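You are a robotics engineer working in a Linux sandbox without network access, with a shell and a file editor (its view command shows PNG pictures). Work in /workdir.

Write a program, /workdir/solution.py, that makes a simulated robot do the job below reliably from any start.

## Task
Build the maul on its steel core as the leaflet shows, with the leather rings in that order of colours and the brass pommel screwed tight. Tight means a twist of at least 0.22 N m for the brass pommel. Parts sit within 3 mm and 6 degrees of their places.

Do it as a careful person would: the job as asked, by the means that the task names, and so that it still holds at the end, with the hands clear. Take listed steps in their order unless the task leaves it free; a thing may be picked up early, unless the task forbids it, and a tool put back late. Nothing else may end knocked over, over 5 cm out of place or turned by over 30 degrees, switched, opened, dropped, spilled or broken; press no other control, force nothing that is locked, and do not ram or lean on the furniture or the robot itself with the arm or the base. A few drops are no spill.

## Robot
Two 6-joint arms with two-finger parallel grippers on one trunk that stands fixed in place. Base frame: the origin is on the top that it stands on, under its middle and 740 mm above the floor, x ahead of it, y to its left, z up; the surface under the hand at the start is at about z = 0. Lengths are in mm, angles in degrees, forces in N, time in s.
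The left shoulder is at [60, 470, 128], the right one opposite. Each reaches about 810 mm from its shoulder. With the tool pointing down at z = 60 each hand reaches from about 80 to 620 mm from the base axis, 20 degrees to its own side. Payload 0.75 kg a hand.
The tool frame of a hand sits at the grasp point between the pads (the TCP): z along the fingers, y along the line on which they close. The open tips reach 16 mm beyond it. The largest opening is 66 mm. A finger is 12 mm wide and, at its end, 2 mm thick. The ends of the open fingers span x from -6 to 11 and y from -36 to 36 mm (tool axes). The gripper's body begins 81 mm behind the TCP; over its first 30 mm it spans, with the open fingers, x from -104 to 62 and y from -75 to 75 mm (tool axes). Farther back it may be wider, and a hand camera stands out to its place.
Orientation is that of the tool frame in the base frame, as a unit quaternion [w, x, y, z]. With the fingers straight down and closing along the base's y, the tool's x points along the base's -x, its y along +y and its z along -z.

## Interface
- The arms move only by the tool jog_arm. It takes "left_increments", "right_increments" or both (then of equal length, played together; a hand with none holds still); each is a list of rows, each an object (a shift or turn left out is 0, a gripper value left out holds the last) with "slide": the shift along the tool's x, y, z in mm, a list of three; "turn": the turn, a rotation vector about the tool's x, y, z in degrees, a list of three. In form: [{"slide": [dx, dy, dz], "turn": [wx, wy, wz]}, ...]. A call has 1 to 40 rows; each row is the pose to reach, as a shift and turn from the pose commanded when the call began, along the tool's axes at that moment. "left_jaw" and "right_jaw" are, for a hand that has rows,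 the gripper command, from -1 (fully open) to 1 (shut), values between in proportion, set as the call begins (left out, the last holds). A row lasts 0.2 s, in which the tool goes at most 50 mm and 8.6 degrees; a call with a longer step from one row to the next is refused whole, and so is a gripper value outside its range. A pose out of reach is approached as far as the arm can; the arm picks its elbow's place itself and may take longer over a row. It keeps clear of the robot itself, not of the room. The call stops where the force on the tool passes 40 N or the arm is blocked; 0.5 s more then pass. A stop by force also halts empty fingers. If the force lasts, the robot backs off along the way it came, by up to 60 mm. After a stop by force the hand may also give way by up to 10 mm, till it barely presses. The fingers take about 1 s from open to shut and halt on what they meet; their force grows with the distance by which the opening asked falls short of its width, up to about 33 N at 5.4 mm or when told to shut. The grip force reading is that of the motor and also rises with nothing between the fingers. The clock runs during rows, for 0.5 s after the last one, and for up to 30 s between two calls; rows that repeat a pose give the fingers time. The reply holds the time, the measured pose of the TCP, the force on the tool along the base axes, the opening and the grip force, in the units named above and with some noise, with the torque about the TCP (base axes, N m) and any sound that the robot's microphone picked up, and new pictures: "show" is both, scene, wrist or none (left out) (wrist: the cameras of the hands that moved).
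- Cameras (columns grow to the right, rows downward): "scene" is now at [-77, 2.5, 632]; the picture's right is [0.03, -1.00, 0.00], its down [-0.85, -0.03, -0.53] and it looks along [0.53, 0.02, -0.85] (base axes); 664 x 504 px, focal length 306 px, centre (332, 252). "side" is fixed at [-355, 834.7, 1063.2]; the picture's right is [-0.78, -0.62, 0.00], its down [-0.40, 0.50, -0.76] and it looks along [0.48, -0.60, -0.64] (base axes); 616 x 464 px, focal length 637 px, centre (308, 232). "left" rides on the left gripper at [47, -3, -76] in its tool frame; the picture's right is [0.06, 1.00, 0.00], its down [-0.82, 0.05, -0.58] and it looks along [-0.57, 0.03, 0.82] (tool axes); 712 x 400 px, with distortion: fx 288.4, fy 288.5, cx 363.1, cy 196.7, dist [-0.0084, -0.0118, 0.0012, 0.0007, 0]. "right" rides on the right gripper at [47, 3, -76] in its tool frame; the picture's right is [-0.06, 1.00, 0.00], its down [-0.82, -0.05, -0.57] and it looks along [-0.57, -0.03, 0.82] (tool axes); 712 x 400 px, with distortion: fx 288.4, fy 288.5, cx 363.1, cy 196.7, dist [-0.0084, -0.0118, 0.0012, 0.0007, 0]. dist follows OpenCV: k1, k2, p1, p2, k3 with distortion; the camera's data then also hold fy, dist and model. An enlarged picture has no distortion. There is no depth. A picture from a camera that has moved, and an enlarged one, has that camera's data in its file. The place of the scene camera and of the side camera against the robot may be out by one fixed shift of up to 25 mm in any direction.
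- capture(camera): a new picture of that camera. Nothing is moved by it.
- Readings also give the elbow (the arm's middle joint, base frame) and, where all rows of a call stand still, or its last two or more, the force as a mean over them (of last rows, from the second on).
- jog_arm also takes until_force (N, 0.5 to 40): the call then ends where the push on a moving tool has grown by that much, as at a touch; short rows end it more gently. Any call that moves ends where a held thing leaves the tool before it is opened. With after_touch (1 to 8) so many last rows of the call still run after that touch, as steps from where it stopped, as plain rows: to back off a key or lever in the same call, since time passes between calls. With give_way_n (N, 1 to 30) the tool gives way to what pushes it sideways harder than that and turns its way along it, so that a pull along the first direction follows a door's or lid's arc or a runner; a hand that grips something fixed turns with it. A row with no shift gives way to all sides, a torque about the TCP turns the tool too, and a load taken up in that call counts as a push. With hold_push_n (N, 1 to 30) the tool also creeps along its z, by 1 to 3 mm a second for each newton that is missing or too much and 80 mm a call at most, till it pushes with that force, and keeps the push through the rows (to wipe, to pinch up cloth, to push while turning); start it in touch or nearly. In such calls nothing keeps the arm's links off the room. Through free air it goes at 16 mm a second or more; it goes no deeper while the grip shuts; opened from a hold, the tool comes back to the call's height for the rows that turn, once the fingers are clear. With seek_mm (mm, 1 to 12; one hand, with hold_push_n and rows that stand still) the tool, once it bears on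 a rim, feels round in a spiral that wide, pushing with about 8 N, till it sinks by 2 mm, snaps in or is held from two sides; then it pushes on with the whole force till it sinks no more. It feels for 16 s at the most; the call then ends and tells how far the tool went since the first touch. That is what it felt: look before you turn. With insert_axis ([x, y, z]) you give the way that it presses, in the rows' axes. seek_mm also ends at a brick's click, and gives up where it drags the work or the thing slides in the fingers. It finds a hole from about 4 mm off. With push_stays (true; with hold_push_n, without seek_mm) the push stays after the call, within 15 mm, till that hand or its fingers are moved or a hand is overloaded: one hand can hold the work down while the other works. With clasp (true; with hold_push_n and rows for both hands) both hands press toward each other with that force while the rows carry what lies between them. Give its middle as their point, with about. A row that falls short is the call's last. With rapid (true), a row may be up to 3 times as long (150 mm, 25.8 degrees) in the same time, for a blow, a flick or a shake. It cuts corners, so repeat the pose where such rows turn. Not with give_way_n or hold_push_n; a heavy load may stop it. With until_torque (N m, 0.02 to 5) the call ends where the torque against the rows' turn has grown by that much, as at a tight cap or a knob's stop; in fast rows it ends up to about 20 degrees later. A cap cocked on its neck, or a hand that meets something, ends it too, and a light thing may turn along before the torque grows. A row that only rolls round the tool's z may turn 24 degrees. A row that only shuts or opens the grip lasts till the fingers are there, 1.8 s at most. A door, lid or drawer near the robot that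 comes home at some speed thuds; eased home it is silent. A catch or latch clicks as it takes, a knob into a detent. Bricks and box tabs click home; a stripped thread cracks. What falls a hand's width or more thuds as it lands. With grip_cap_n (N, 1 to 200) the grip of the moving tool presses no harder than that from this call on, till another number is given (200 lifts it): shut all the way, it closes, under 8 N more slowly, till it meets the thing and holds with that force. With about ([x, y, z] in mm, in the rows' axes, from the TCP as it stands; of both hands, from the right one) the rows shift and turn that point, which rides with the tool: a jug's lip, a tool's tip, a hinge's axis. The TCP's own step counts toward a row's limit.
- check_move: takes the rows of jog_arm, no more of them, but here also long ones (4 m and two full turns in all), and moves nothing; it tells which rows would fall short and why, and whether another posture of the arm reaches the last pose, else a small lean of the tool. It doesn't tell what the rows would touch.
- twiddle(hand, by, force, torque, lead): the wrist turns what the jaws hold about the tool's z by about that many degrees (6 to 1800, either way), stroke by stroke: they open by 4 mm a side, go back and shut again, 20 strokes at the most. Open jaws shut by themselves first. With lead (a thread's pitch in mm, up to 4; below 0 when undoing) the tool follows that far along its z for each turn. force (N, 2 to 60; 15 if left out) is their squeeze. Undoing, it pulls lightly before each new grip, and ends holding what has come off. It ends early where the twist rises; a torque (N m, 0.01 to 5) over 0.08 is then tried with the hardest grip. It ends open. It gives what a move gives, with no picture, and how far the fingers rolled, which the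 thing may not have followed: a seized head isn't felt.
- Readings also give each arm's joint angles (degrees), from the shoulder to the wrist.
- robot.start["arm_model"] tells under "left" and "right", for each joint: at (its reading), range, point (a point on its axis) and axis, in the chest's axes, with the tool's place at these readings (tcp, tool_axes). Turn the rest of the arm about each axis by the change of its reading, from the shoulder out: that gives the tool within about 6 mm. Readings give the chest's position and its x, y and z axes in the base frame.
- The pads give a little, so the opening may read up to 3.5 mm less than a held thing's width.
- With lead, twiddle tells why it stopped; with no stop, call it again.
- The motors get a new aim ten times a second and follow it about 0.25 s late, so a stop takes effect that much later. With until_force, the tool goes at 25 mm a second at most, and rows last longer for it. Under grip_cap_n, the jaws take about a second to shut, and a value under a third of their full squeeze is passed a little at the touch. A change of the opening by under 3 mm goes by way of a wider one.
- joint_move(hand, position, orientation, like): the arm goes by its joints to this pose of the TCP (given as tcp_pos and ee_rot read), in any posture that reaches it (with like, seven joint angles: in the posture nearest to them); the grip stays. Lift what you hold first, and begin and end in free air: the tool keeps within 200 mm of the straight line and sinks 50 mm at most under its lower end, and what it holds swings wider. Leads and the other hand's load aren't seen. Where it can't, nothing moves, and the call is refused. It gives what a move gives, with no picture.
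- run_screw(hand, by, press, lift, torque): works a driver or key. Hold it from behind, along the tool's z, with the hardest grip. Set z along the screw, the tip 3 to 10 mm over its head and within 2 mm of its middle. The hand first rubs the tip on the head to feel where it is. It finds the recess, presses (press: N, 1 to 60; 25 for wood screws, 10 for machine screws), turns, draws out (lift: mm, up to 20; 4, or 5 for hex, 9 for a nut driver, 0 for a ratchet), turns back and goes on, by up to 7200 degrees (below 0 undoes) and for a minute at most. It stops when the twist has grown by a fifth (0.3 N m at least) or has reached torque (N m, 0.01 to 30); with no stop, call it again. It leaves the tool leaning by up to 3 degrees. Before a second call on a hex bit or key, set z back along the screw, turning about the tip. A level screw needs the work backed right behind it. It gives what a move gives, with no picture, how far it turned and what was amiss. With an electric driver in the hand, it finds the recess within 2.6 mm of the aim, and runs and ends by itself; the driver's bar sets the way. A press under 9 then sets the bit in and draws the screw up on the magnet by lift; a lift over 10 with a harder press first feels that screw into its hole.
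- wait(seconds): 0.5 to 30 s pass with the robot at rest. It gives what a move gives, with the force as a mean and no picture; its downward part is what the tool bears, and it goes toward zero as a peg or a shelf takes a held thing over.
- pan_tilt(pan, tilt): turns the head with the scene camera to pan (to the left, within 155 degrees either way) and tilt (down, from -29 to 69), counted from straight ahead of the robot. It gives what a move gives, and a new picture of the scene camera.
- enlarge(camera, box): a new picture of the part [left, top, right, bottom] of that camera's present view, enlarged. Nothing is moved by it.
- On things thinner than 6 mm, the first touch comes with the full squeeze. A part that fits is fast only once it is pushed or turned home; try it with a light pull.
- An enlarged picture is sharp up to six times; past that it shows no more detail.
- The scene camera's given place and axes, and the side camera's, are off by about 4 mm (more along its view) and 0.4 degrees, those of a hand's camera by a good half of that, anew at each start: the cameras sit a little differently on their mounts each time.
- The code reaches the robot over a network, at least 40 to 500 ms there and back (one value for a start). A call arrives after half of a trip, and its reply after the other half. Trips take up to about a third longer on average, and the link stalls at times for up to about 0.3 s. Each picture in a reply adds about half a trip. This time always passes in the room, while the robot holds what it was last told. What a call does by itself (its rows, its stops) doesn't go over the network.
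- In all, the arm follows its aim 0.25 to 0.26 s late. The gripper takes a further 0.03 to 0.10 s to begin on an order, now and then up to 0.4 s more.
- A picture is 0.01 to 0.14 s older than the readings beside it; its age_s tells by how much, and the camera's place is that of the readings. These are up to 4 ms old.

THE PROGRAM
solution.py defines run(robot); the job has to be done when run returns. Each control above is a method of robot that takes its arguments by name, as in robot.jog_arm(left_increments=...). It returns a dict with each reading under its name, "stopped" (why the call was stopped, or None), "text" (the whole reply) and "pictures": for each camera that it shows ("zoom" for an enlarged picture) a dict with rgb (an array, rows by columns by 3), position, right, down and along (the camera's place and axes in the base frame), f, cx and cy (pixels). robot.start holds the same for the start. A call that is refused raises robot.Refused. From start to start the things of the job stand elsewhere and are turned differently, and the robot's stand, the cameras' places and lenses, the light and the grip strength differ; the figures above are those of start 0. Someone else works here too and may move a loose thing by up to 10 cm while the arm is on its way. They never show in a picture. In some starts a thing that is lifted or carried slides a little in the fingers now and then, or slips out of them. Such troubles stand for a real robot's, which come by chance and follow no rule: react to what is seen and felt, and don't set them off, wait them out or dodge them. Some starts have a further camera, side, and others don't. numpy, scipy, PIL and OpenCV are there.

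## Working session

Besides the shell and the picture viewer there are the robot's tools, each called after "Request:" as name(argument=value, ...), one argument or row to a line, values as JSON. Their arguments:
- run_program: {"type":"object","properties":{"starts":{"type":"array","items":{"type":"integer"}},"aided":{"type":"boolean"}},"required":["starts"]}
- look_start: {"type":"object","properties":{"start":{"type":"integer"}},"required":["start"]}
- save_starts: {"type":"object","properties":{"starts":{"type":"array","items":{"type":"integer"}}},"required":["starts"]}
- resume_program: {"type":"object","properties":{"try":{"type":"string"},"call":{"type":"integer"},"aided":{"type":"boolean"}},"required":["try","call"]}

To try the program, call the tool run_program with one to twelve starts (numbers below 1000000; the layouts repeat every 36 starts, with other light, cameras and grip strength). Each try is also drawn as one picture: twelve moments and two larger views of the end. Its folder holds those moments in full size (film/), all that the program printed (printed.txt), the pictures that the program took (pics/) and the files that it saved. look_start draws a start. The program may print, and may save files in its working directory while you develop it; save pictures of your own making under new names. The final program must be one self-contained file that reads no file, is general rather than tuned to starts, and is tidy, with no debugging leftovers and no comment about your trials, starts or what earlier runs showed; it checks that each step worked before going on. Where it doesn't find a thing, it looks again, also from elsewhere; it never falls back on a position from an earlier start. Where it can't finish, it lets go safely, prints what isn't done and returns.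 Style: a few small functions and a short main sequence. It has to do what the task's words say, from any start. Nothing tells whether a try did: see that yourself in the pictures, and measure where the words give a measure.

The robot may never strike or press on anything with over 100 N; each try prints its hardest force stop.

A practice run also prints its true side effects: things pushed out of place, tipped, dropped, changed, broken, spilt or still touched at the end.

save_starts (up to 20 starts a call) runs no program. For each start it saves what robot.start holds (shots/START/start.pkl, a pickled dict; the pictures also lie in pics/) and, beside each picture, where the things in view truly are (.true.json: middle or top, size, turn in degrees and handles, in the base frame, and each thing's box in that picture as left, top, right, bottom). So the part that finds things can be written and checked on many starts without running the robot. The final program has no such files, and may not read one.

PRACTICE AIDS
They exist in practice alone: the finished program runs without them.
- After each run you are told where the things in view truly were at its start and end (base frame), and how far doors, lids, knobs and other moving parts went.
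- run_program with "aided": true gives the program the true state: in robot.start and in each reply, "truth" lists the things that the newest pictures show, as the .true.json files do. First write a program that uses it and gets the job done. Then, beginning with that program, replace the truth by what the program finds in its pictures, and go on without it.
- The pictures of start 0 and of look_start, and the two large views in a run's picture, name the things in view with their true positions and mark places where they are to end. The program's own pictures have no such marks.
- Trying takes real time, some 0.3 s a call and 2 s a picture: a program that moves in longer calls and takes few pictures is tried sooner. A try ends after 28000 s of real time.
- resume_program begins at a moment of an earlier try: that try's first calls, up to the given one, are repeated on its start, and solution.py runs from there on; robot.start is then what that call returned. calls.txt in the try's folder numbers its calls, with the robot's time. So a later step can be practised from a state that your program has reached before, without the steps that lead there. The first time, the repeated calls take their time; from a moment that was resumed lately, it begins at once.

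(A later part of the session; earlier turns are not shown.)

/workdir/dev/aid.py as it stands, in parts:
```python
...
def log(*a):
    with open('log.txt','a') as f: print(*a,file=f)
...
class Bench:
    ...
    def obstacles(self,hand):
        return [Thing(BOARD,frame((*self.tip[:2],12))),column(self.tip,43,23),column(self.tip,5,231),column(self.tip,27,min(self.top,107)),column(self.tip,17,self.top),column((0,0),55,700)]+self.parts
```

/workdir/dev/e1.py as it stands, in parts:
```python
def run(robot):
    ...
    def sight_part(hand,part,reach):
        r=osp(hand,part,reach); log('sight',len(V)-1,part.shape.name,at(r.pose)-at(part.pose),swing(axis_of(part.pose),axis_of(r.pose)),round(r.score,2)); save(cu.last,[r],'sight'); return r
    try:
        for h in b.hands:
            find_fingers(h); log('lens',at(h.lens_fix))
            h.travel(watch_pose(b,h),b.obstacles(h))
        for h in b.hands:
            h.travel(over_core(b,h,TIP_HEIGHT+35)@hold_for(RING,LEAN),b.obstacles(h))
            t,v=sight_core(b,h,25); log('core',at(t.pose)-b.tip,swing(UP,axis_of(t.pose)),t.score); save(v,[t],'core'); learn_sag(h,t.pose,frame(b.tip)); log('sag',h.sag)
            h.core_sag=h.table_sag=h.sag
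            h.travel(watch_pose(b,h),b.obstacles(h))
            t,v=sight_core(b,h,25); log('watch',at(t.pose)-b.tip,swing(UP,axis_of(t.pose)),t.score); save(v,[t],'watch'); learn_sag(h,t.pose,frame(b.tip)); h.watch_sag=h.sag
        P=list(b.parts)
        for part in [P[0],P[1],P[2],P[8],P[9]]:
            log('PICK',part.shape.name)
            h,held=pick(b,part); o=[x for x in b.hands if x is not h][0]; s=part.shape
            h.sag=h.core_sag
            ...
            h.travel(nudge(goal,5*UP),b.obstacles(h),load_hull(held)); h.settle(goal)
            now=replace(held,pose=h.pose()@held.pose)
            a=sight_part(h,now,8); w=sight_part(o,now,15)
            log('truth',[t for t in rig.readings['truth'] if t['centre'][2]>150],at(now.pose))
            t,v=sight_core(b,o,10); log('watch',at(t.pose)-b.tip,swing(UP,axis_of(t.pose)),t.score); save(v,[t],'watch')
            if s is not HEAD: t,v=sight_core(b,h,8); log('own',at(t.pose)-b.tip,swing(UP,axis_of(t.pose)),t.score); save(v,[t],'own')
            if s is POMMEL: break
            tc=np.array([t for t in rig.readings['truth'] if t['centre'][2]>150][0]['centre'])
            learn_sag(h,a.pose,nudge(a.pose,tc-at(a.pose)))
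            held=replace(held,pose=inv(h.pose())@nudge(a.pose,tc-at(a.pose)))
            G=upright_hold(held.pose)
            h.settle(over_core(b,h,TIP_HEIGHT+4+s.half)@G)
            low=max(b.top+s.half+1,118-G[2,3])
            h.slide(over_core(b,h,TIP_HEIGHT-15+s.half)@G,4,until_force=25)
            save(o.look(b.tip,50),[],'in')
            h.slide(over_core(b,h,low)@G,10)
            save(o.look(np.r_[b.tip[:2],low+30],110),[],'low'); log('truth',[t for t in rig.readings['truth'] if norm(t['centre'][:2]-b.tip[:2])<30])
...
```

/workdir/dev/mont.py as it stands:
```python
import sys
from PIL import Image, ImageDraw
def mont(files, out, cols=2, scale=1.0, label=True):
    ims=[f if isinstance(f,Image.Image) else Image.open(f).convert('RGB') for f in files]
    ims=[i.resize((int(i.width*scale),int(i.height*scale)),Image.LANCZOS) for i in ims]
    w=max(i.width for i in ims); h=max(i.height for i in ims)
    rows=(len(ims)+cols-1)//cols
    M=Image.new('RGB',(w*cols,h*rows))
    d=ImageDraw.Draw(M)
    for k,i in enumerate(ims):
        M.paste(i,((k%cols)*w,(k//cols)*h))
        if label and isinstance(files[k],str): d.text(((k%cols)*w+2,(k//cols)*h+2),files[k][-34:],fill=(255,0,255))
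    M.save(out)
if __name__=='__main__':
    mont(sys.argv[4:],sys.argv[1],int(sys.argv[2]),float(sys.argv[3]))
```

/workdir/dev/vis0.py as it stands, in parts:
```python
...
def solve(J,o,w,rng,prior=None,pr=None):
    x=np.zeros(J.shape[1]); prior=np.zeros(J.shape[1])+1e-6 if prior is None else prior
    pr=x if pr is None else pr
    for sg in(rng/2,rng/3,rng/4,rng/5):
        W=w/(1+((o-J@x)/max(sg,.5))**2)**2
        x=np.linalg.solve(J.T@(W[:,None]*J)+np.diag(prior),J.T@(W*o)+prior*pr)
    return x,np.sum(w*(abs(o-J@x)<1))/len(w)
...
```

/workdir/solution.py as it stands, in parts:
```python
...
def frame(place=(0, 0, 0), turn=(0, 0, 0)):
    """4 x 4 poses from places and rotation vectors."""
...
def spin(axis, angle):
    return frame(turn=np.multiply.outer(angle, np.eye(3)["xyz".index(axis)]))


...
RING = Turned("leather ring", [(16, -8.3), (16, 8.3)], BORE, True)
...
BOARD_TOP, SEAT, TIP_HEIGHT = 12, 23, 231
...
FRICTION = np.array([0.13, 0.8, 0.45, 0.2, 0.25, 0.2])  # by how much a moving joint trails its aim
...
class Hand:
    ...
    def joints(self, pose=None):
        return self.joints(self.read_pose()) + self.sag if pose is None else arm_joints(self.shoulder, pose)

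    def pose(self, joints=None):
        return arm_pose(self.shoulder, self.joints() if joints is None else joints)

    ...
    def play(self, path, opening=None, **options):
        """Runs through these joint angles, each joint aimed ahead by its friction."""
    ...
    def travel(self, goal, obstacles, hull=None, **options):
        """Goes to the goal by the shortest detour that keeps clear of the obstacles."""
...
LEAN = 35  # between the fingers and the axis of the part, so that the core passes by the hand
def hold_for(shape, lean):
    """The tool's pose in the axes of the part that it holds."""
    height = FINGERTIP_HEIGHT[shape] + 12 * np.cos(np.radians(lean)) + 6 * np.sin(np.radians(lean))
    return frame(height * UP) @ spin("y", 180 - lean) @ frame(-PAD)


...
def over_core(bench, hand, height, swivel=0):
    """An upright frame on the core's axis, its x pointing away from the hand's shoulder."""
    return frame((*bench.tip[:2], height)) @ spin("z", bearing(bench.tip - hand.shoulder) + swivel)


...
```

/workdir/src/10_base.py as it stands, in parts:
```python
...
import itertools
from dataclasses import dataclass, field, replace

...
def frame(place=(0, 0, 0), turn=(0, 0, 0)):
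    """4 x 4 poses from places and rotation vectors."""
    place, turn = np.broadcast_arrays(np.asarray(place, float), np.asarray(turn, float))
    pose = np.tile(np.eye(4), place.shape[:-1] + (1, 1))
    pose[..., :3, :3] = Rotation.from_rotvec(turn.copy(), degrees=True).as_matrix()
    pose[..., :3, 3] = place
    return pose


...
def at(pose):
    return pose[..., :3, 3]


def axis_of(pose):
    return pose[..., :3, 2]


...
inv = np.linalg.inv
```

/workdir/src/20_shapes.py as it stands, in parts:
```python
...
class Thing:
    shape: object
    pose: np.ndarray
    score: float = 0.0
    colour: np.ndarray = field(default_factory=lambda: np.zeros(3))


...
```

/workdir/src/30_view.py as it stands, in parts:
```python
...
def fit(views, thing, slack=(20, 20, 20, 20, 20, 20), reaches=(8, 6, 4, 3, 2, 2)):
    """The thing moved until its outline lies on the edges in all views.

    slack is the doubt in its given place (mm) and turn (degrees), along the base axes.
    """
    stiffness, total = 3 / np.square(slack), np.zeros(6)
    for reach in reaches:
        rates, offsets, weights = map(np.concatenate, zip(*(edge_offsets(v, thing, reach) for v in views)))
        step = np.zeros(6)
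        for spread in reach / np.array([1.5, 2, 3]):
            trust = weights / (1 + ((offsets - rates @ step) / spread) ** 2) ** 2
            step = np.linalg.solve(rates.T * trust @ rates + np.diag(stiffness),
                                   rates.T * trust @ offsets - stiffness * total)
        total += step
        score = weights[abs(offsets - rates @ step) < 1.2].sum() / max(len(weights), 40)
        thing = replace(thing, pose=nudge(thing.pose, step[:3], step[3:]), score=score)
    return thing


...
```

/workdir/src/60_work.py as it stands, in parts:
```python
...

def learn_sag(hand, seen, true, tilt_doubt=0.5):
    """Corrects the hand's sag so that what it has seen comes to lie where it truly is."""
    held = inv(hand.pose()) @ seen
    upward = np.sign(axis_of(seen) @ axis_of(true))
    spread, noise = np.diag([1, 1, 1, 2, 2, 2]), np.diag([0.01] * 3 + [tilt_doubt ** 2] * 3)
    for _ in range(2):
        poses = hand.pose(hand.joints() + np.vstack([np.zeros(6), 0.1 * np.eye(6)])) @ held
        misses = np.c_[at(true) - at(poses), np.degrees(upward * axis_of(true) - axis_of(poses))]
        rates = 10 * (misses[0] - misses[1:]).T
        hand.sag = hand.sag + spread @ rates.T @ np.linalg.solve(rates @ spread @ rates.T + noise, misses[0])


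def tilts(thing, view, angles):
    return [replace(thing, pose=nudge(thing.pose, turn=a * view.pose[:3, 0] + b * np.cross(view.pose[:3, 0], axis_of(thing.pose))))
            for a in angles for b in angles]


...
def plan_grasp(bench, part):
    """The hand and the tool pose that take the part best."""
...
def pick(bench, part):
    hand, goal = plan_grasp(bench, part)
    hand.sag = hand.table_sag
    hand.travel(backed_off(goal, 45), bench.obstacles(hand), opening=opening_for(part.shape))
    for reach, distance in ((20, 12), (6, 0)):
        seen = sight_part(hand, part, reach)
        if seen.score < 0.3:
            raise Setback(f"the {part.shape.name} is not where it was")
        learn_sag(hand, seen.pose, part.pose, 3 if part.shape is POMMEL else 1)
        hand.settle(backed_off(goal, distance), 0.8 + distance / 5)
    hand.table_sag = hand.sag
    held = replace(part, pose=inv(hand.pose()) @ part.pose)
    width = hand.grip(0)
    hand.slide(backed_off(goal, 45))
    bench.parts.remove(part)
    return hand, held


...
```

View /workdir/tmp/m.png

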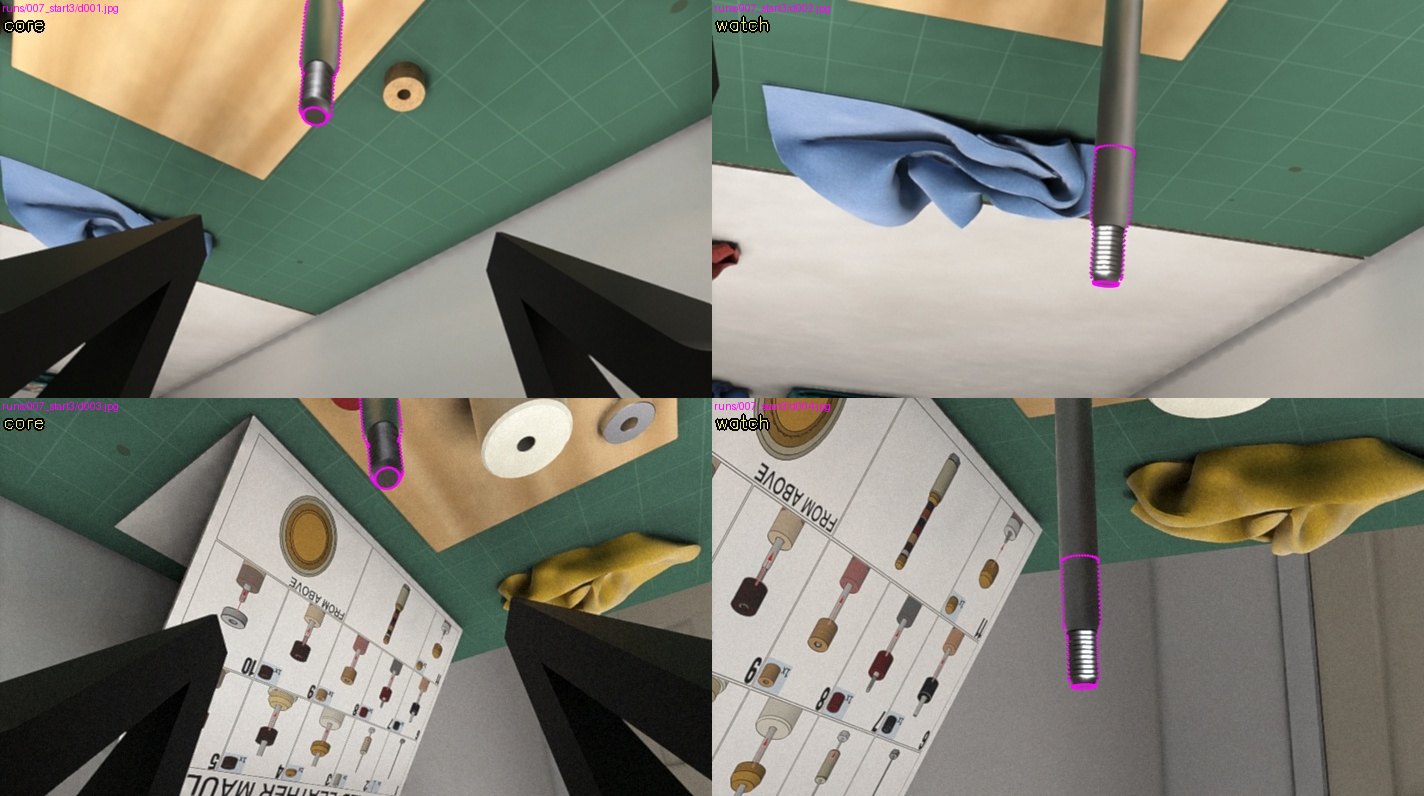

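```bash
cd /workdir && python3 - <<'E'
import re
def sub(f,a,b):
    s=open(f).read(); assert a in s,(f,a); open(f,'w').write(s.replace(a,b))
sub('src/10_base.py','''    pose[..., :3, :3] = Rotation.from_rotvec(turn.copy(), degrees=True).as_matrix()
''','''    turns = Rotation.from_rotvec(np.radians(turn).reshape(-1, 3))
    pose[..., :3, :3] = turns.as_matrix().reshape(turn.shape + (3,))
''')
sub('src/20_shapes.py','''    colour: np.ndarray = field(default_factory=lambda: np.zeros(3))
''','''    colour: np.ndarray = None
    doubt: np.ndarray = None
''')
sub('src/10_base.py','dataclass, field, replace','dataclass, replace')
sub('src/30_view.py','''            step = np.linalg.solve(rates.T * trust @ rates + np.diag(stiffness),
                                   rates.T * trust @ offsets - stiffness * total)
''','''            doubt = inv(rates.T * trust @ rates + np.diag(stiffness))
            step = doubt @ (rates.T * trust @ offsets - stiffness * total)
''')
sub('src/30_view.py','step[3:]), score=score)','step[3:]), score=score, doubt=3 * doubt)')
s=open('src/60_work.py').read()
a=s.index('def learn_sag'); b=s.index('def tilts')
s=s[:a]+'''def learn_sag(hand, seen, true, tilt_doubt=0.5):
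    """Corrects the hand's sag so that the thing that it has seen comes to lie at its true pose."""
    held = inv(hand.pose()) @ seen.pose
    upward = np.sign(axis_of(seen.pose) @ axis_of(true)) * axis_of(true)
    spread, noise = np.diag([1, 1, 1, 2, 2, 2]), np.diag([0.01] * 3 + [tilt_doubt ** 2] * 3)
    noise[3:, 3:] += 4 * seen.doubt[3:, 3:]
    for _ in range(2):
        poses = hand.pose(hand.joints() + np.vstack([np.zeros(6), 0.1 * np.eye(6)])) @ held
        misses = np.c_[at(true) - at(poses), np.degrees(np.cross(axis_of(poses), upward))]
        rates = 10 * (misses[0] - misses[1:]).T
        hand.sag = hand.sag + spread @ rates.T @ np.linalg.solve(rates @ spread @ rates.T + noise, misses[0])
        noise[3:, 3:] *= 100


'''+s[b:]
s=s.replace('learn_sag(hand, seen.pose, part.pose','learn_sag(hand, seen, part.pose')
open('src/60_work.py','w').write(s)
s=open('dev/e1.py').read()
s=s.replace('learn_sag(h,t.pose,','learn_sag(h,t,').replace('learn_sag(h,a.pose,','learn_sag(h,a,')
open('dev/e1.py','w').write(s)
E
cat src/*.py dev/aid.py dev/e1.py > solution.py
cat > dev/fake.py <<'E'
"dry run of solution.py against a dumb fake robot, to catch exceptions"
import sys,pickle,numpy as np,os,time
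os.makedirs('/workdir/tmp/fake',exist_ok=True); os.chdir('/workdir/tmp/fake')
exec(open('/workdir/solution.py').read())
st=pickle.load(open('/workdir/shots/3/start.pkl','rb'))
import json
print(st.keys())
class R: start=st
st['truth']=json.load(open('/workdir/shots/3/pics/000_scene.true.json'))
print(type(st['truth']), st['truth'] if isinstance(st['truth'],dict) else st['truth'][:2])
if isinstance(st['truth'],dict): st['truth']=st['truth']['things']
b=Bench(R)
for p in b.parts:
    t=time.time(); h,g=plan_grasp(b,p); print(p.shape.name,at(p.pose),h.side,h.joints(g),axis_of(g),time.time()-t)
E
python3 dev/fake.py
```

```text
dict_keys(['stopped', 'text', 't', 'left_tcp_pos', 'left_ee_rot', 'left_wrist_force', 'left_ft_torque', 'left_gripper_width', 'left_finger_force', 'left_joint angles', 'left_elbow', 'right_tcp_pos', 'right_ee_rot', 'right_wrist_force', 'right_ft_torque', 'right_gripper_width', 'right_finger_force', 'right_joint angles', 'right_elbow', 'chest position', 'chest axes', 'head pan, tilt', 'pictures', 'arm_model'])
<class 'dict'> {'time_s': 0.0, 'things': [{'name': 'maul head', 'centre': [345.0, 162.0, 47.0], 'size': [54.0, 53.0, 70.0], 'yaw': 45.0, 'tilt': 0, 'foot_top_z': [12.0, 82.0], 'box': [265, 232, 288, 261]}, {'name': 'brass guard', 'centre': [254.0, -188.0, 19.0], 'size': [44.0, 42.0, 14.0], 'yaw': 121.0, 'tilt': 0, 'foot_top_z': [12.0, 26.0], 'box': [393, 276, 410, 292]}, {'name': 'leather grip ring', 'centre': [228.0, -259.0, 9.0], 'size': [33.0, 31.0, 17.0], 'yaw': -119.0, 'tilt': 0, 'foot_top_z': [0.0, 17.0], 'box': [422, 288, 436, 302]}, {'name': 'leather grip ring', 'centre': [492.0, 27.0, 9.0], 'size': [33.0, 31.0, 17.0], 'yaw': -17.0, 'tilt': 0, 'foot_top_z': [0.0, 17.0], 'box': [322, 212, 330, 223]}, {'name': 'leather grip ring', 'centre':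 [281.0, -29.0, 21.0], 'size': [33.0, 31.0, 17.0], 'yaw': 68.0, 'tilt': 0, 'foot_top_z': [12.0, 29.0], 'box': [338, 266, 350, 280]}, {'name': 'leather grip ring', 'centre': [428.0, 97.0, 21.0], 'size': [33.0, 31.0, 17.0], 'yaw': -132.0, 'tilt': 0, 'foot_top_z': [12.0, 29.0], 'box': [298, 224, 309, 236]}, {'name': 'leather grip ring', 'centre': [507.0, -119.0, 9.0], 'size': [33.0, 31.0, 17.0], 'yaw': 115.0, 'tilt': 0, 'foot_top_z': [0.0, 17.0], 'box': [366, 210, 376, 221]}, {'name': 'leather grip ring', 'centre': [298.0, 89.0, 21.0], 'size': [33.0, 31.0, 17.0], 'yaw': 147.0, 'tilt': 0, 'foot_top_z': [12.0, 29.0], 'box': [296, 260, 308, 273]}, {'name': 'ferrule', 'centre': [283.0, 253.0, 17.0], 'size': [34.0, 33.0, 10.0], 'yaw': -126.0, 'tilt': 0, 'foot_top_z': [12.0, 22.0], 'box': [236, 264, 250, 276]}, {'name': 'brass pommel', 'centre': [215.0, -59.0, 11.0], 'size': [37.0, 36.0, 22.0], 'yaw': 9.0, 'tilt': 0, 'foot_top_z': [0.0, 23.0], 'box': [348, 290, 362, 305]}, {'name': 'maul core', 'centre': [360.0, 5.0, 122.0], 'size': [44.0, 51.0, 219.0], 'yaw': -90.0, 'tilt': 0, 'foot_top_z': [12.0, 231.0], 'box': [324, 196, 340, 256]}, {'name': 'maul kit board', 'centre': [360.0, 5.0, 12.0], 'size': [600.0, 220.0, 23.0], 'yaw': -90.0, 'tilt': 0, 'foot_top_z': [0.0, 23.0], 'box': [223, 220, 441, 289]}, {'name': 'leaflet', 'centre': [612.0, 288.0, 133.0], 'size': [420.0, 193.0, 265.0], 'yaw': -92.0, 'tilt': 0, 'foot_top_z': [0.0, 265.0], 'box': [173, 110, 317, 215]}, {'name': 'polishing cloth', 'centre': [354.0, 483.0, 15.0], 'corners': [[230.0, 505.0, 1.0], [290.0, 428.0, 2.0], [443.0, 430.0, 6.0], [434.0, 554.0, 1.0]], 'top_z': 48.0, 'own_corners': [[396.0, 429.0, 1.0], [434.0, 554.0, 1.0], [428.0, 555.0, 1.0], [255.0, 512.0, 1.0]], 'lies_open': 0.36, 'box': [140, 223, 203, 287]}]}
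head [345. 162.  47.] right [64.9 54.7 38.9  3.7 51.6 -6.5] [ 0.2  0.5 -0.8] 0.11988663673400879
brass guard [ 254. -188.   19.] left [-74.3  54.   47.8   3.6  43.4  -6.1] [ 0.2 -0.5 -0.8] 0.07453799247741699
leather ring [ 228. -259.    9.] right [  34.2   14.6  121.9   24.9   71.8 -149.7] [-0.6  0.1 -0.8] 0.3016996383666992
leather ring [492.  27.   9.] left [-49.6  46.3  61.   15.4  51.6 -36.9] [ 0.4 -0.1 -0.9] 0.28600621223449707
leather ring [281. -29.  21.] left [-70.3  27.1  97.5  28.4  24.8 -43. ] [ 0.4 -0.4 -0.8] 0.12174463272094727
leather ring [428.  97.  21.] left [-34.   51.6  51.9 -31.1  93.  118.9] [-0.5 -0.3 -0.8] 0.30402708053588867
leather ring [ 507. -119.    9.] right [37.7 31.  93.3  3.8 20.8 -5.4] [ 0.4  0.4 -0.8] 0.2115330696105957
leather ring [298.  89.  21.] right [ 70.8  37.4  78.8 -22.2  32.6  36.3] [ 0.4  0.4 -0.8] 0.1328423023223877
ferrule [283. 253.  17.] left [-26.3  16.1 116.9 -30.3  71.  139.9] [-0.5 -0.3 -0.8] 0.21815776824951172
brass pommel [215. -59.  11.] left [-74.3  31.6  88.5   3.2  35.   -6.5] [ 0.1 -0.4 -0.9] 0.22709393501281738
```

Request:
run_program(
  starts=[3],
  aided=true,
)

```text
start 3: the program crashed; ended at 91 s after 77 calls; force stops 2, the hardest at 40 N; side effects: maul guard is still touched; picture: runs/008_start3/film.png
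truly, at the start (base frame, mm): maul head middle [345.0, 162.0, 47.0], turned 45.0 degrees; brass guard middle [254.0, -188.0, 19.0], turned 121.0 degrees; leather grip ring middle [228.0, -259.0, 9.0], turned -119.0 degrees; leather grip ring middle [492.0, 27.0, 9.0], turned -17.0 degrees; leather grip ring middle [281.0, -29.0, 21.0], turned 68.0 degrees; leather grip ring middle [428.0, 97.0, 21.0], turned -132.0 degrees; leather grip ring middle [507.0, -119.0, 9.0], turned 115.0 degrees; leather grip ring middle [298.0, 89.0, 21.0], turned 147.0 degrees; ferrule middle [283.0, 253.0, 17.0], turned -126.0 degrees; brass pommel middle [215.0, -59.0, 11.0], turned 9.0 degrees; maul core middle [360.0, 5.0, 122.0], turned -90.0 degrees; maul kit board middle [360.0, 5.0, 12.0], turned -90.0 degrees; leaflet middle [612.0, 288.0, 133.0], turned -92.0 degrees; polishing cloth middle [354.0, 483.0, 15.0], its own corners [[396.0, 429.0, 1.0], [434.0, 554.0, 1.0], [428.0, 555.0, 1.0], [255.0, 512.0, 1.0]], 36% lying open
truly, at the end (base frame, mm): maul head middle [360.0, 5.0, 59.0], turned 33.0 degrees; brass guard middle [272.0, -121.0, 89.0], turned 124.0 degrees; leather grip ring middle [228.0, -259.0, 9.0], turned -119.0 degrees; leather grip ring middle [492.0, 27.0, 9.0], turned -17.0 degrees; leather grip ring middle [281.0, -29.0, 21.0], turned 68.0 degrees; leather grip ring middle [428.0, 97.0, 21.0], turned -132.0 degrees; leather grip ring middle [507.0, -119.0, 9.0], turned 115.0 degrees; leather grip ring middle [298.0, 89.0, 21.0], turned 147.0 degrees; ferrule middle [283.0, 253.0, 17.0], turned -126.0 degrees; brass pommel middle [215.0, -59.0, 11.0], turned 9.0 degrees; maul core middle [360.0, 5.0, 122.0], turned -90.0 degrees; maul kit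 board middle [360.0, 5.0, 12.0], turned -90.0 degrees; polishing cloth middle [381.0, -499.0, 15.0], its own corners [[456.0, -494.0, 1.0], [381.0, -450.0, 8.0], [242.0, -444.0, 1.0], [408.0, -573.0, 1.0]], 32% lying open
Traceback (most recent call last):
  File "solution.py", line 669, in run
    if s is not HEAD: t,v=sight_core(b,h,8); log('own',at(t.pose)-b.tip,swing(UP,axis_of(t.pose)),t.score); save(v,[t],'own')
                          ~~~~~~~~~~^^^^^^^
  File "solution.py", line 543, in sight_core
    tip = best(fit([view], guess, (20, 20, 20, 2, 2, 2), (4, 3, 2, 2)) for guess in search(view, guesses, reach, 0.5)[:4])
                                                                                    ~~~~~~^^^^^^^^^^^^^^^^^^^^^^^^^^^
  File "solution.py", line 221, in search
    view = view.shrunk(min(1, depth / view.focal / grain))
  File "solution.py", line 181, in shrunk
    rgb = cv2.resize(self.rgb, None, fx=factor, fy=factor, interpolation=cv2.INTER_AREA)
cv2.error: OpenCV(4.12.0) /io/opencv/modules/imgproc/src/resize.cpp:4211: error: (-215:Assertion failed) inv_scale_x > 0 in function 'resize'
```

```bash
cd /workdir && cat runs/008_start3/log.txt; python3 dev/mont.py tmp/m.png 3 0.7 $(ls runs/008_start3/d0*.jpg | tail -n +5)
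```

```text
lens [ 2.7 -0.5 -3.1]
    3.9 left 15 [307.9 199.  275.1] [11.2 -8.1  6.3] 66.0 0.2  
lens [0.  0.9 0.3]
    8.1 right 15 [ 307.2 -189.7  274.7] [10.5  8.   7.3] 66.0 0.1  
    10.4 left 8 [358.5   6.6 276.5] [ -9.8  16.8 -10.4] 66.0 0.1  
core [-8.2 -6.  -2.3] [ 2.6  0.4 -0. ] 0.8221318
sag [ 1.2 -0.1  0.1 -0.2  2.3 -0.6]
    12.9 left 7 [307.8 197.9 275.4] [10.8 -7.8  6.3] 66.0 0.2  
watch [ 5.4 -5.3  5.1] [ 2.9 -0.6  0. ] 0.64465356
    15.6 right 8 [359.3   3.6 277.2] [-11.7 -17.9 -12.6] 66.0 0.1  
core [-8.1  0.5 -4.9] [ 0.5 -2.7  0. ] 0.75325906
sag [-1.2  0.2 -0.5  1.   1.7  1. ]
    18.4 right 8 [ 308.1 -189.   276.3] [9.7 8.2 6.8] 66.0 0.0  
watch [ 6.9 18.7 -2. ] [-1.7 -0.   0. ] 0.65536714
PICK head
    22.9 right 16 [340.9 148.6 109.4] [-12.7 -24.6  -2.7] 66.0 0.2  
sight 6 head [-0.4 -3.5  2.8] [ 0.5 -0.6  0. ] 0.7
    24.6 right 4 [344.7 158.3  78. ] [-11.3 -24.3  -0.9] 66.0 0.1  
    25.5 right 1 [344.3 158.7  77.5] [-2. -7. -4.] 66.0 0.0  
    26.3 right 1 [342.9 159.4  76. ] [12.4 25.9  1.1] 66.0 0.0  
    27.1 right 1 [344.9 156.5  72.4] [11.4 25.6 -1.4] 66.0 0.0  
    28.0 right 1 [342.  157.9  78.9] [-0.9 -1.6 -8.5] 66.0 0.0  
sight 7 head [-0.2 -0.2 -0.7] [ 1.1 -0.7  0. ] 0.76
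    29.5 right 3 [345.3 161.8  70. ] [-11.6 -28.4  -1.5] 66.0 0.0  
    31.0 right 1 [346.8 164.2  70.4] [0.7 0.5 3.9] 52.2 33.0  
    32.6 right 5 [337.  146.6 105.3] [13.6 34.  -1.2] 52.2 32.6  
    35.6 right 10 [357.    2.6 314.5] [13.3 21.5  9.7] 52.2 32.9  
    36.6 right 2 [358.6   4.8 305. ] [-3.  -3.1 -0.6] 52.2 33.4  
    37.5 right 1 [358.8   4.  302. ] [-4.9 -9.2 -5.6] 52.2 32.6  
    38.4 right 1 [356.8   2.1 316.8] [ 9.4 14.8  5. ] 52.2 32.5  
    39.2 right 1 [358.6   3.1 313.2] [ -7.8 -11.3  -6.9] 52.2 32.8  
    40.1 right 1 [360.8   5.  306.1] [-11.9 -18.1 -12.5] 52.2 32.7  
    40.9 right 1 [360.3   4.1 312.6] [ 3.9  7.8 -2.9] 52.2 33.0  
    41.7 right 1 [361.    4.5 311.4] [ -9.8 -18.2 -13.9] 52.2 32.9  
    42.6 right 1 [360.3   4.  303.5] [1.1 1.1 3.8] 52.2 33.0  
    43.4 right 1 [360.2   4.8 310.1] [ -1.4  -3.1 -10.7] 52.2 32.1  
sight 8 head [-0.4 -1.5  0.5] [ 1.  -0.3  0. ] 0.7
sight 9 head [-1.7 13.5  0.6] [0.4 0.  0. ] 0.61
truth [{'name': 'maul head', 'centre': [362.0, 7.0, 285.0], 'size': [54.0, 53.0, 70.0], 'yaw': 33.0, 'tilt': 0, 'foot_top_z': [250.0, 321.0]}] [360.    5.  287.2]
watch [-1.4  4.5  1.3] [ 2.1  0.5 -0. ] 0.56702626
    45.6 right 3 [361.5   8.  290.2] [12.8 24.  10.4] 52.2 32.6  
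    46.5 right 1 [361.1   7.2 292.9] [13.9 22.5  8.9] 52.2 32.5  
    47.3 right 1 [360.    5.9 291.5] [15.1 24.2 10.4] 52.2 32.9  
    48.1 right 1 [361.4   7.9 292.7] [-11.9 -18.2 -12.3] 52.2 33.0  
    49.0 right 1 [359.3   5.1 290.7] [13.5 24.   9.6] 52.2 32.9  
    49.8 right 1 [359.6   5.  291.5] [-2.3 -3.3 -0.6] 52.2 33.2  
    50.6 right 1 [360.7   6.9 292.4] [-12.7 -18.8 -14.4] 52.2 33.1  
    52.3 right 6 [360.9   6.2 288.9] [ -8.  -16.3 -13.9] 52.2 32.8 stopped in row 3 (right hand): the force on the tool changed by as much as was asked; the commanded pose now lies on the row's line, as far along as the tool got 
    56.9 right 19 [361.7   7.6 115. ] [3.  2.7 6.7] 52.2 33.4  
truth [{'name': 'maul head', 'centre': [360.0, 5.0, 90.0], 'size': [54.0, 53.0, 70.0], 'yaw': 32.0, 'tilt': 1, 'foot_top_z': [55.0, 126.0]}, {'name': 'maul core', 'centre': [360.0, 5.0, 122.0], 'size': [44.0, 51.0, 219.0], 'yaw': -90.0, 'tilt': 0, 'foot_top_z': [12.0, 231.0]}, {'name': 'maul kit board', 'centre': [360.0, 5.0, 12.0], 'size': [600.0, 220.0, 23.0], 'yaw': -90.0, 'tilt': 0, 'foot_top_z': [0.0, 23.0]}]
    58.1 right 1 [360.5   7.2 113.1] [2.2 3.7 5.8] 66.0 0.0  
    59.9 right 6 [323.8 -49.7 143.3] [ 8.7 15.7  0.6] 66.0 0.0  
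    62.0 right 7 [ 306.4 -188.9  282.6] [10.1 10.1  4.3] 66.0 0.0  
PICK brass guard
    66.9 left 19 [ 252.5 -176.    72.1] [ 0.4 -3.8  5.7] 60.0 0.1  
sight 13 brass guard [1.7 3.9 4.1] [-0.8 -0.2  0. ] 0.58
    68.7 left 4 [ 255.2 -183.7   33.6] [-6.5 26.   1.4] 60.0 0.2  
    69.5 left 1 [ 254.8 -184.5   33.7] [  3.7 -17.8   0.1] 60.0 0.1  
    70.4 left 1 [ 252.3 -183.5   30.5] [  6.6 -25.6  -1.7] 60.0 0.0  
    71.3 left 1 [ 252.2 -183.4   30.7] [  7.8 -27.   -3.1] 60.0 0.1  
    72.1 left 1 [ 252.2 -183.2   31.9] [  5.5 -21.7  -6. ] 60.0 0.1  
    72.9 left 1 [ 251.9 -183.9   39.5] [  7.5 -32.1  -2.8] 60.0 0.1  
    73.8 left 1 [ 253.4 -183.5   41.1] [ 1.7 -9.2 -5.8] 60.0 0.0  
sight 14 brass guard [ 0.1  0.9 -1. ] [-1.4 -0.5  0. ] 0.53
    75.3 left 3 [ 255.5 -189.5   27.9] [-7.1 26.1  2.7] 60.0 0.0  
    76.1 left 1 [ 253.1 -184.5   27.8] [  8.1 -29.5  -4.5] 60.0 0.0  
    76.9 left 1 [ 253.1 -184.8   28.9] [  4.7 -10.   -6.1] 60.0 0.2  
    77.9 left 1 [ 254.8 -191.1   37.8] [ 1.  -8.4 -7. ] 60.0 0.1  
    79.1 left 2 [ 253.  -186.6   27.5] [-0.7  0.7  5.2] 59.9 0.1  
    79.9 left 1 [ 253.1 -187.1   28.4] [  4.1 -13.3  -6.3] 60.0 0.1  
    80.8 left 1 [ 253.4 -187.7   32.3] [  2.5 -11.7  -6.7] 60.0 0.0  
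    81.6 left 1 [ 254.9 -187.7   30.8] [ 0.6 -4.9  5.6] 60.0 0.0  
    82.5 left 1 [ 253.6 -186.4   28.7] [-6.9 28.8  0.4] 60.0 0.0  
    84.0 left 1 [ 253.3 -187.1   29.1] [-6.8 29.   0.6] 43.1 32.9  
    85.9 left 5 [ 245.6 -169.4   66.4] [  7.1 -31.4  -3.7] 43.1 32.8  
    87.5 left 11 [ 262.1 -147.1   97. ] [ 1.  -2.  -0.1] 43.1 32.8 stopped in row 4 (left hand): the force on the tool passed its limit at 40 N (the readings are from after the stop); the commanded pose is now the measured one 
    89.4 left 26 [ 273.3 -115.6  102.8] [-3.  10.9 -1.8] 43.1 33.0 stopped in row 6 (left hand): the force on the tool passed its limit at 40 N (the readings are from after the stop); the commanded pose is now the measured one 
sight 15 brass guard [-0.3  0.4 -1.5] [-2.2 -0.4  0. ] 0.54
sight 16 brass guard [ 13.1 -14.1  -7. ] [ 2.6 -5.  -0.5] 0.0
truth [] [ 273.5 -116.3   93. ]
watch [-0.5 -3.3  1. ] [-1.2 -0.3  0. ] 0.5330261
```

View /workdir/tmp/m.png

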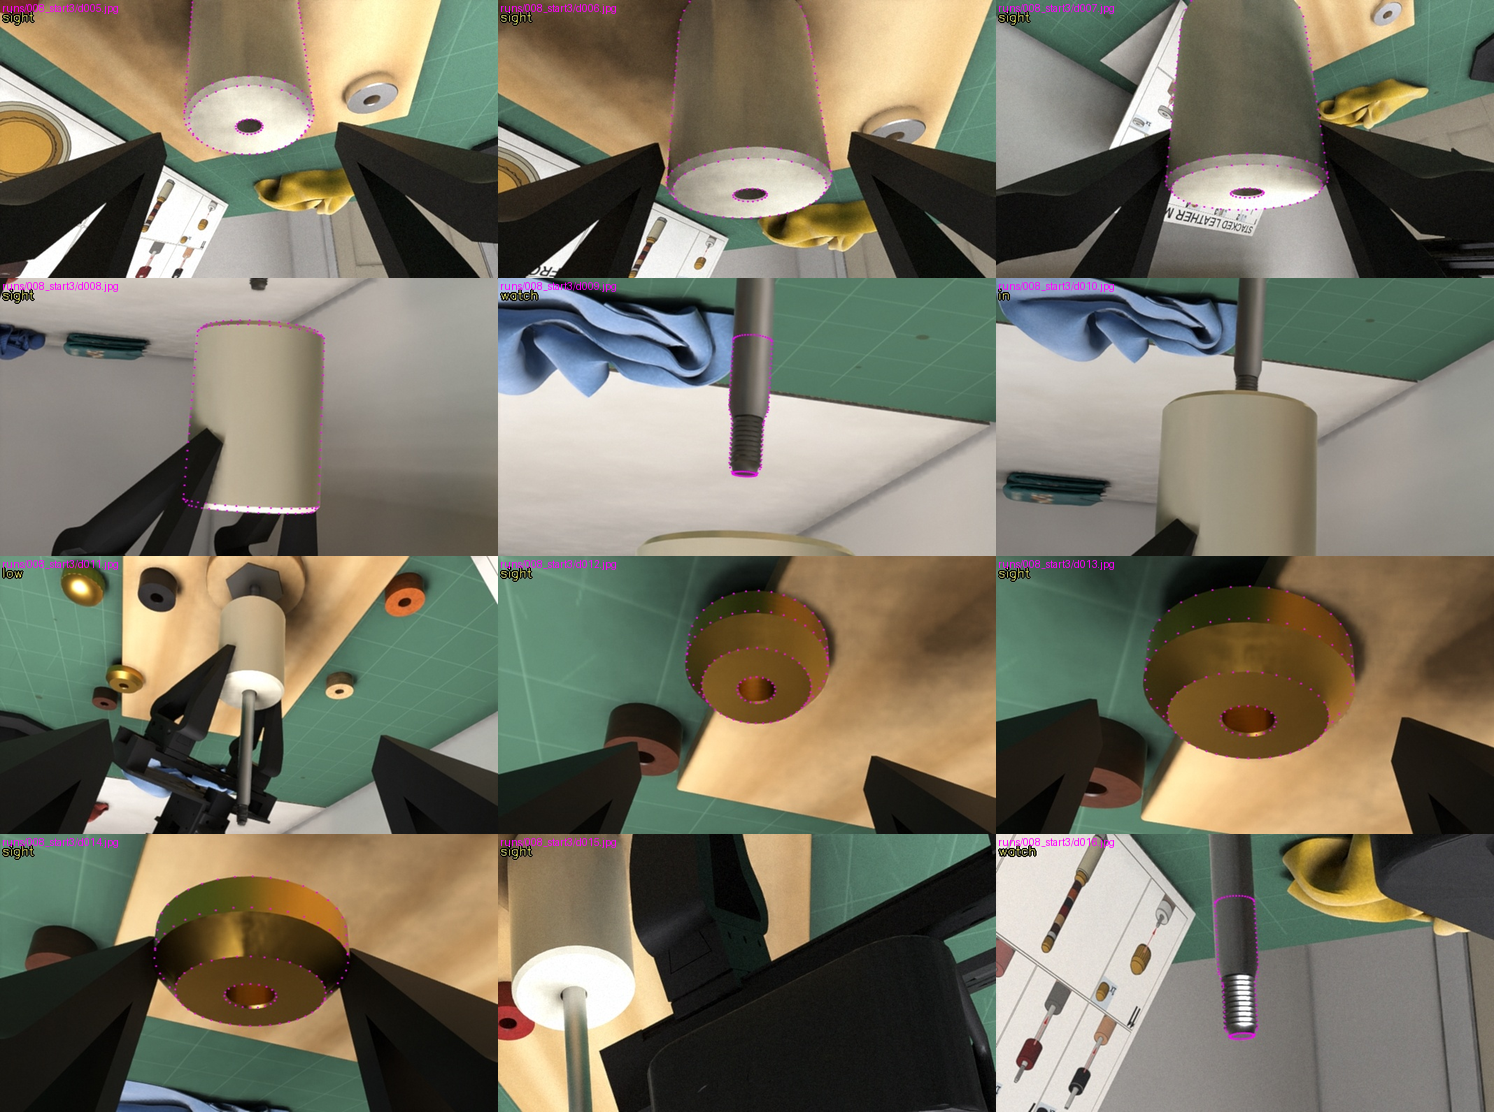

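```bash
cd /workdir && ls runs/005_start3 runs/006_start3; cat runs/005_start3/solution.py | tail -50; head -c 5000 runs/005_start3/log.txt
```

```text
runs/005_start3:
calls.txt
data.pkl
film
film.png
log.txt
pics
printed.txt
solution.py

runs/006_start3:
calls.txt
film
film.png
log.txt
pics
printed.txt
solution.py
        p,R=b.pose(name); m=b.mount[name]
        c=dict(m,position=p+R@m['position'],right=R@m['right'],down=R@m['down'],along=R@m['along'])
    H,W=c['rgb'].shape[:2]
    u,v=proj(c,P); hw=min(W/2,max(W/12,half*c['f']/((np.array(P)-c['position'])@c['along']))); hh=hw*H/W
    u=np.clip(u,hw,W-hw); v=np.clip(v,hh,H-hh)
    return b.call('enlarge',camera=name,box=[float(u-hw),float(v-hh),float(u+hw),float(v+hh)])['pictures']['zoom']
def setup(robot):
    b=Bot(robot); b.mount={}
    for h in('left','right'):
        c=robot.start['pictures'][h]; p,R=b.pose(h)
        b.mount[h]=dict(c,position=R.T@(c['position']-p),right=R.T@c['right'],down=R.T@c['down'],along=R.T@c['along'])
    b.scene=robot.start['pictures']['scene']
    return b
def log(*a):
    with open('log.txt','a') as f: print(*a,file=f)
SH={'left':np.array([60,470,128.]),'right':np.array([60,-470,128.])}
def heading(h,P): d=np.array(P)-SH[h]; return np.degrees(np.arctan2(d[1],d[0]))
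def run(robot):
    b=setup(robot); D=[]
    core=np.array([t for t in robot.start['truth'] if t['name']=='maul core'][0]['centre'])
    def park(h):
        sg=1 if h=='left' else -1
        b.move(h,[290,sg*330,290],tool(-sg*30))
        b.move(h,[300,sg*560,250],tool(sg*20))
    def keep(tag,c,h=None): D.append(dict(tag=tag,cam=c,hand=h,s={k:v for k,v in b.s.items() if k!='pictures'}))
    park('left')
    b.scene=b.call('pan_tilt',pan=-20,tilt=40)['pictures']['scene']
    h='right'
    P=np.array([230,-170,270.]); v=P+[0,0,50]-b.scene['position']; v/=np.linalg.norm(v)
    # tool z square to the line of sight
    z=np.array([0.1,.7,-.5]); z-=v*(z@v); z/=np.linalg.norm(z)
    y=-v; R=np.array([np.cross(y,z),y,z]).T
    log(R)
    for roll in(0,90):
        RR=R@rv([0,0,roll]); b.move(h,P,RR,hold=2); log(b.s['stopped'],b.s['right_joint angles'])
        keep(f'grip{roll}',zoom(b,'scene',P-z*90,190),h)
    P=np.array([core[0],core[1],231]); R=tool(heading(h,P),35)
    b.move(h,[230,-170,290],R)
    b.move(h,P+[0,0,30],R,hold=2)
    def st(tag): log(tag,b.s['t'],b.pose(h)[0]-P,b.s[h+'_joint angles'],b.s[h+'_wrist_force'])
    def jog(ds):
        R0=b.pose(h)[1]; b.call('jog_arm',right_increments=[dict(slide=(R0.T@np.array(d,float)).tolist()) for d in ds])
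    st('arr')
    for k in range(4): b.call('wait',seconds=1.5); st('wait')
    rad=np.r_[-R[:2,0],0]; rad/=np.linalg.norm(rad); tan=np.cross([0,0,1],rad)
    for nm,e in(('tan',tan),('rad',rad),('z',np.array([0,0,1.]))):
        keep(nm,zoom(b,h,P,40),h)
        for s in(1,1,1,-1,-1,-1,-1,1):
            jog([e*s*2]); st(f'{nm}{s*2:+d}'); keep(nm,zoom(b,h,P,40),h)
    pickle.dump((core,D),open('data.pkl','wb'))
[[-0.8 -0.6 -0. ]
 [-0.3  0.3  0.9]
 [-0.6  0.7 -0.4]]
None [32.6, -25.4, 0.0, 129.9, 70.9, 57.6, -39.7]
None [33.3, -25.7, 0.0, 130.1, 71.1, 56.9, 50.1]
arr 18.2 [-3.7 -2.4 33.7] [57.9, 16.8, 0.0, 67.6, 0.0, 60.2, -0.2] [-12.7, -16.8, -10.1]
wait 20.3 [-3.5 -2.3 34.1] [57.9, 16.8, 0.0, 67.5, 0.1, 60.2, -0.2] [-9.7, -15.6, -7.3]
wait 22.4 [-3.  -2.2 34.4] [57.9, 16.9, 0.0, 67.4, 0.1, 60.3, -0.2] [-7.8, -13.3, -6.1]
wait 24.6 [-2.8 -2.1 34.6] [57.8, 16.9, 0.0, 67.3, 0.1, 60.3, -0.2] [-6.6, -10.3, -5.0]
wait 26.7 [-2.6 -2.  34.6] [57.8, 16.9, 0.0, 67.3, 0.1, 60.3, -0.2] [-5.8, -8.8, -3.1]
tan+2 27.8 [-2.8 -2.4 34.4] [57.8, 17.0, 0.0, 67.2, 0.1, 60.5, -0.2] [-11.1, -16.7, -10.1]
tan+2 28.8 [-4.6 -0.8 34.4] [58.1, 17.0, 0.0, 67.1, -0.1, 60.5, 0.0] [-9.2, -17.4, -9.6]
tan+2 29.8 [-6.4  0.4 34.6] [58.4, 17.0, 0.0, 67.0, -0.2, 60.6, 0.3] [-9.9, -17.7, -10.1]
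tan-2 30.8 [-6.7  0.7 34.7] [58.4, 17.0, 0.0, 67.0, -0.3, 60.6, 0.4] [-11.1, -17.1, -9.8]
tan-2 31.8 [-5.4 -0.1 34.9] [58.2, 17.0, 0.0, 67.0, -0.2, 60.6, 0.3] [-7.7, -9.3, -5.3]
tan-2 32.9 [-3.8 -1.  34.9] [58.0, 17.0, 0.0, 66.9, 0.0, 60.6, 0.0] [-6.6, -10.6, -6.3]
tan-2 33.9 [-1.9 -1.9 35.1] [57.7, 17.1, 0.0, 66.9, 0.2, 60.6, -0.4] [-10.1, -12.9, -7.9]
tan+2 34.9 [-1.9 -1.9 35.2] [57.7, 17.1, 0.0, 66.9, 0.2, 60.7, -0.4] [-8.2, -14.5, -8.5]
rad+2 36.3 [-2.  -1.4 35.5] [57.8, 17.2, 0.0, 66.6, 0.2, 60.8, -0.4] [-10.7, -18.4, -10.3]
rad+2 37.3 [-0.8  0.3 35.7] [57.8, 17.7, 0.0, 65.9, 0.2, 61.1, -0.4] [-10.9, -18.2, -9.4]
rad+2 38.3 [ 0.3  2.  35.8] [57.8, 18.1, 0.0, 65.2, 0.2, 61.3, -0.4] [-9.9, -18.3, -10.5]
rad-2 39.3 [ 0.3  2.2 36. ] [57.8, 18.1, 0.0, 65.1, 0.2, 61.3, -0.4] [-3.9, -6.9, -2.9]
rad-2 40.4 [-0.6  1.2 31.9] [57.8, 18.2, 0.0, 65.7, 0.1, 61.3, -0.4] [7.9, 10.8, 8.1]
rad-2 41.4 [-0.4  0.6 25.9] [57.8, 18.2, 0.0, 66.6, 0.0, 60.7, -0.4] [9.5, 15.9, 7.8]
rad-2 42.4 [-1.   0.  22.7] [57.8, 18.1, 0.0, 67.2, -0.1, 60.5, -0.4] [11.2, 17.2, 8.0]
rad+2 43.4 [-1.2 -0.1 22.6] [57.8, 18.1, 0.0, 67.2, -0.1, 60.5, -0.4] [1.5, 0.1, -3.3]
z+2 44.6 [-1.3 -0.2 22.9] [57.8, 18.1, 0.0, 67.2, -0.1, 60.6, -0.4] [-3.2, -4.7, -9.1]
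z+2 45.7 [-1.2 -0.8 25.5] [57.8, 18.1, 0.0, 66.8, -0.1, 61.1, -0.4] [-3.9, -6.3, -9.5]
z+2 46.8 [-1.4 -0.5 29.7] [57.8, 18.0, 0.0, 66.1, -0.1, 61.5, -0.4] [-4.7, -8.1, -9.8]
z-2 47.8 [-1.3 -0.4 30.1] [57.8, 18.0, 0.0, 66.1, -0.1, 61.5, -0.4] [1.7, 2.3, 0.0]
z-2 48.8 [-0.9  0.4 30.8] [57.8, 18.0, 0.0, 66.1, -0.1, 61.2, -0.4] [5.8, 9.0, 5.4]
z-2 49.9 [-0.6  0.7 29.7] [57.8, 18.0, 0.0, 66.3, -0.1, 60.9, -0.4] [7.2, 13.0, 8.7]
z-2 50.9 [-0.7  0.9 27.4] [57.8, 18.0, 0.0, 66.7, -0.1, 60.4, -0.4] [8.1, 12.7, 8.2]
z+2 52.1 [-0.8  0.8 27.2] [57.9, 18.0, 0.0, 66.8, -0.1, 60.4, -0.4] [6.2, 9.6, 4.0]
```

```bash
cd /workdir && cat > dev/e2.py <<'E'
def run(robot):
    b=Bench(robot); rig=b.rig; D=[]
    h=b.hands[1]
    oc=rig.call
    def call(c,**k):
        r=oc(c,**k); D.append((c,k,{a:v for a,v in r.items() if a not in('pictures','truth')})); return r
    rig.call=call
    h.lead[:]=0
    rng=np.random.default_rng(1)
    try:
        for goal in (over_core(b,h,TIP_HEIGHT+70)@hold_for(RING,LEAN), frame((300,-330,150))@spin('z',100)@hold_for(RING,LEAN)):
            h.travel(goal,b.obstacles(h))
            q0=h.joints(goal)
            h.play([q0]); h.play([q0])
            log(rig.call('check_move',right_increments=[dict(slide=[0,0,900])])['text'])
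            for s in (1,-1):
                for a in (0.6,0.9,1.0,1.1,1.2,1.4,1.6,2.5,2.6,2.7,0):
                    h.play([q0+s*a*FRICTION*np.array([1,1,-1,1,1,1])])
            for k in range(8):
                h.play([q0+rng.uniform(-2,2,6)*FRICTION])
            for k in range(3):
                h.play([q0+s*a*FRICTION*np.array([1,1,-1,1,1,1]) for a,s in zip(np.linspace(1.6,.5,12),itertools.cycle((1,-1) if k%2 else (-1,1))) for _ in range(2)]+[q0])
        log(rig.readings['text'])
    finally: pickle.dump(({a:v for a,v in robot.start.items() if a not in('pictures','truth')},D),open('data.pkl','wb'))
E
cat src/*.py dev/aid.py dev/e2.py > solution.py
```

```text
(no output)
```

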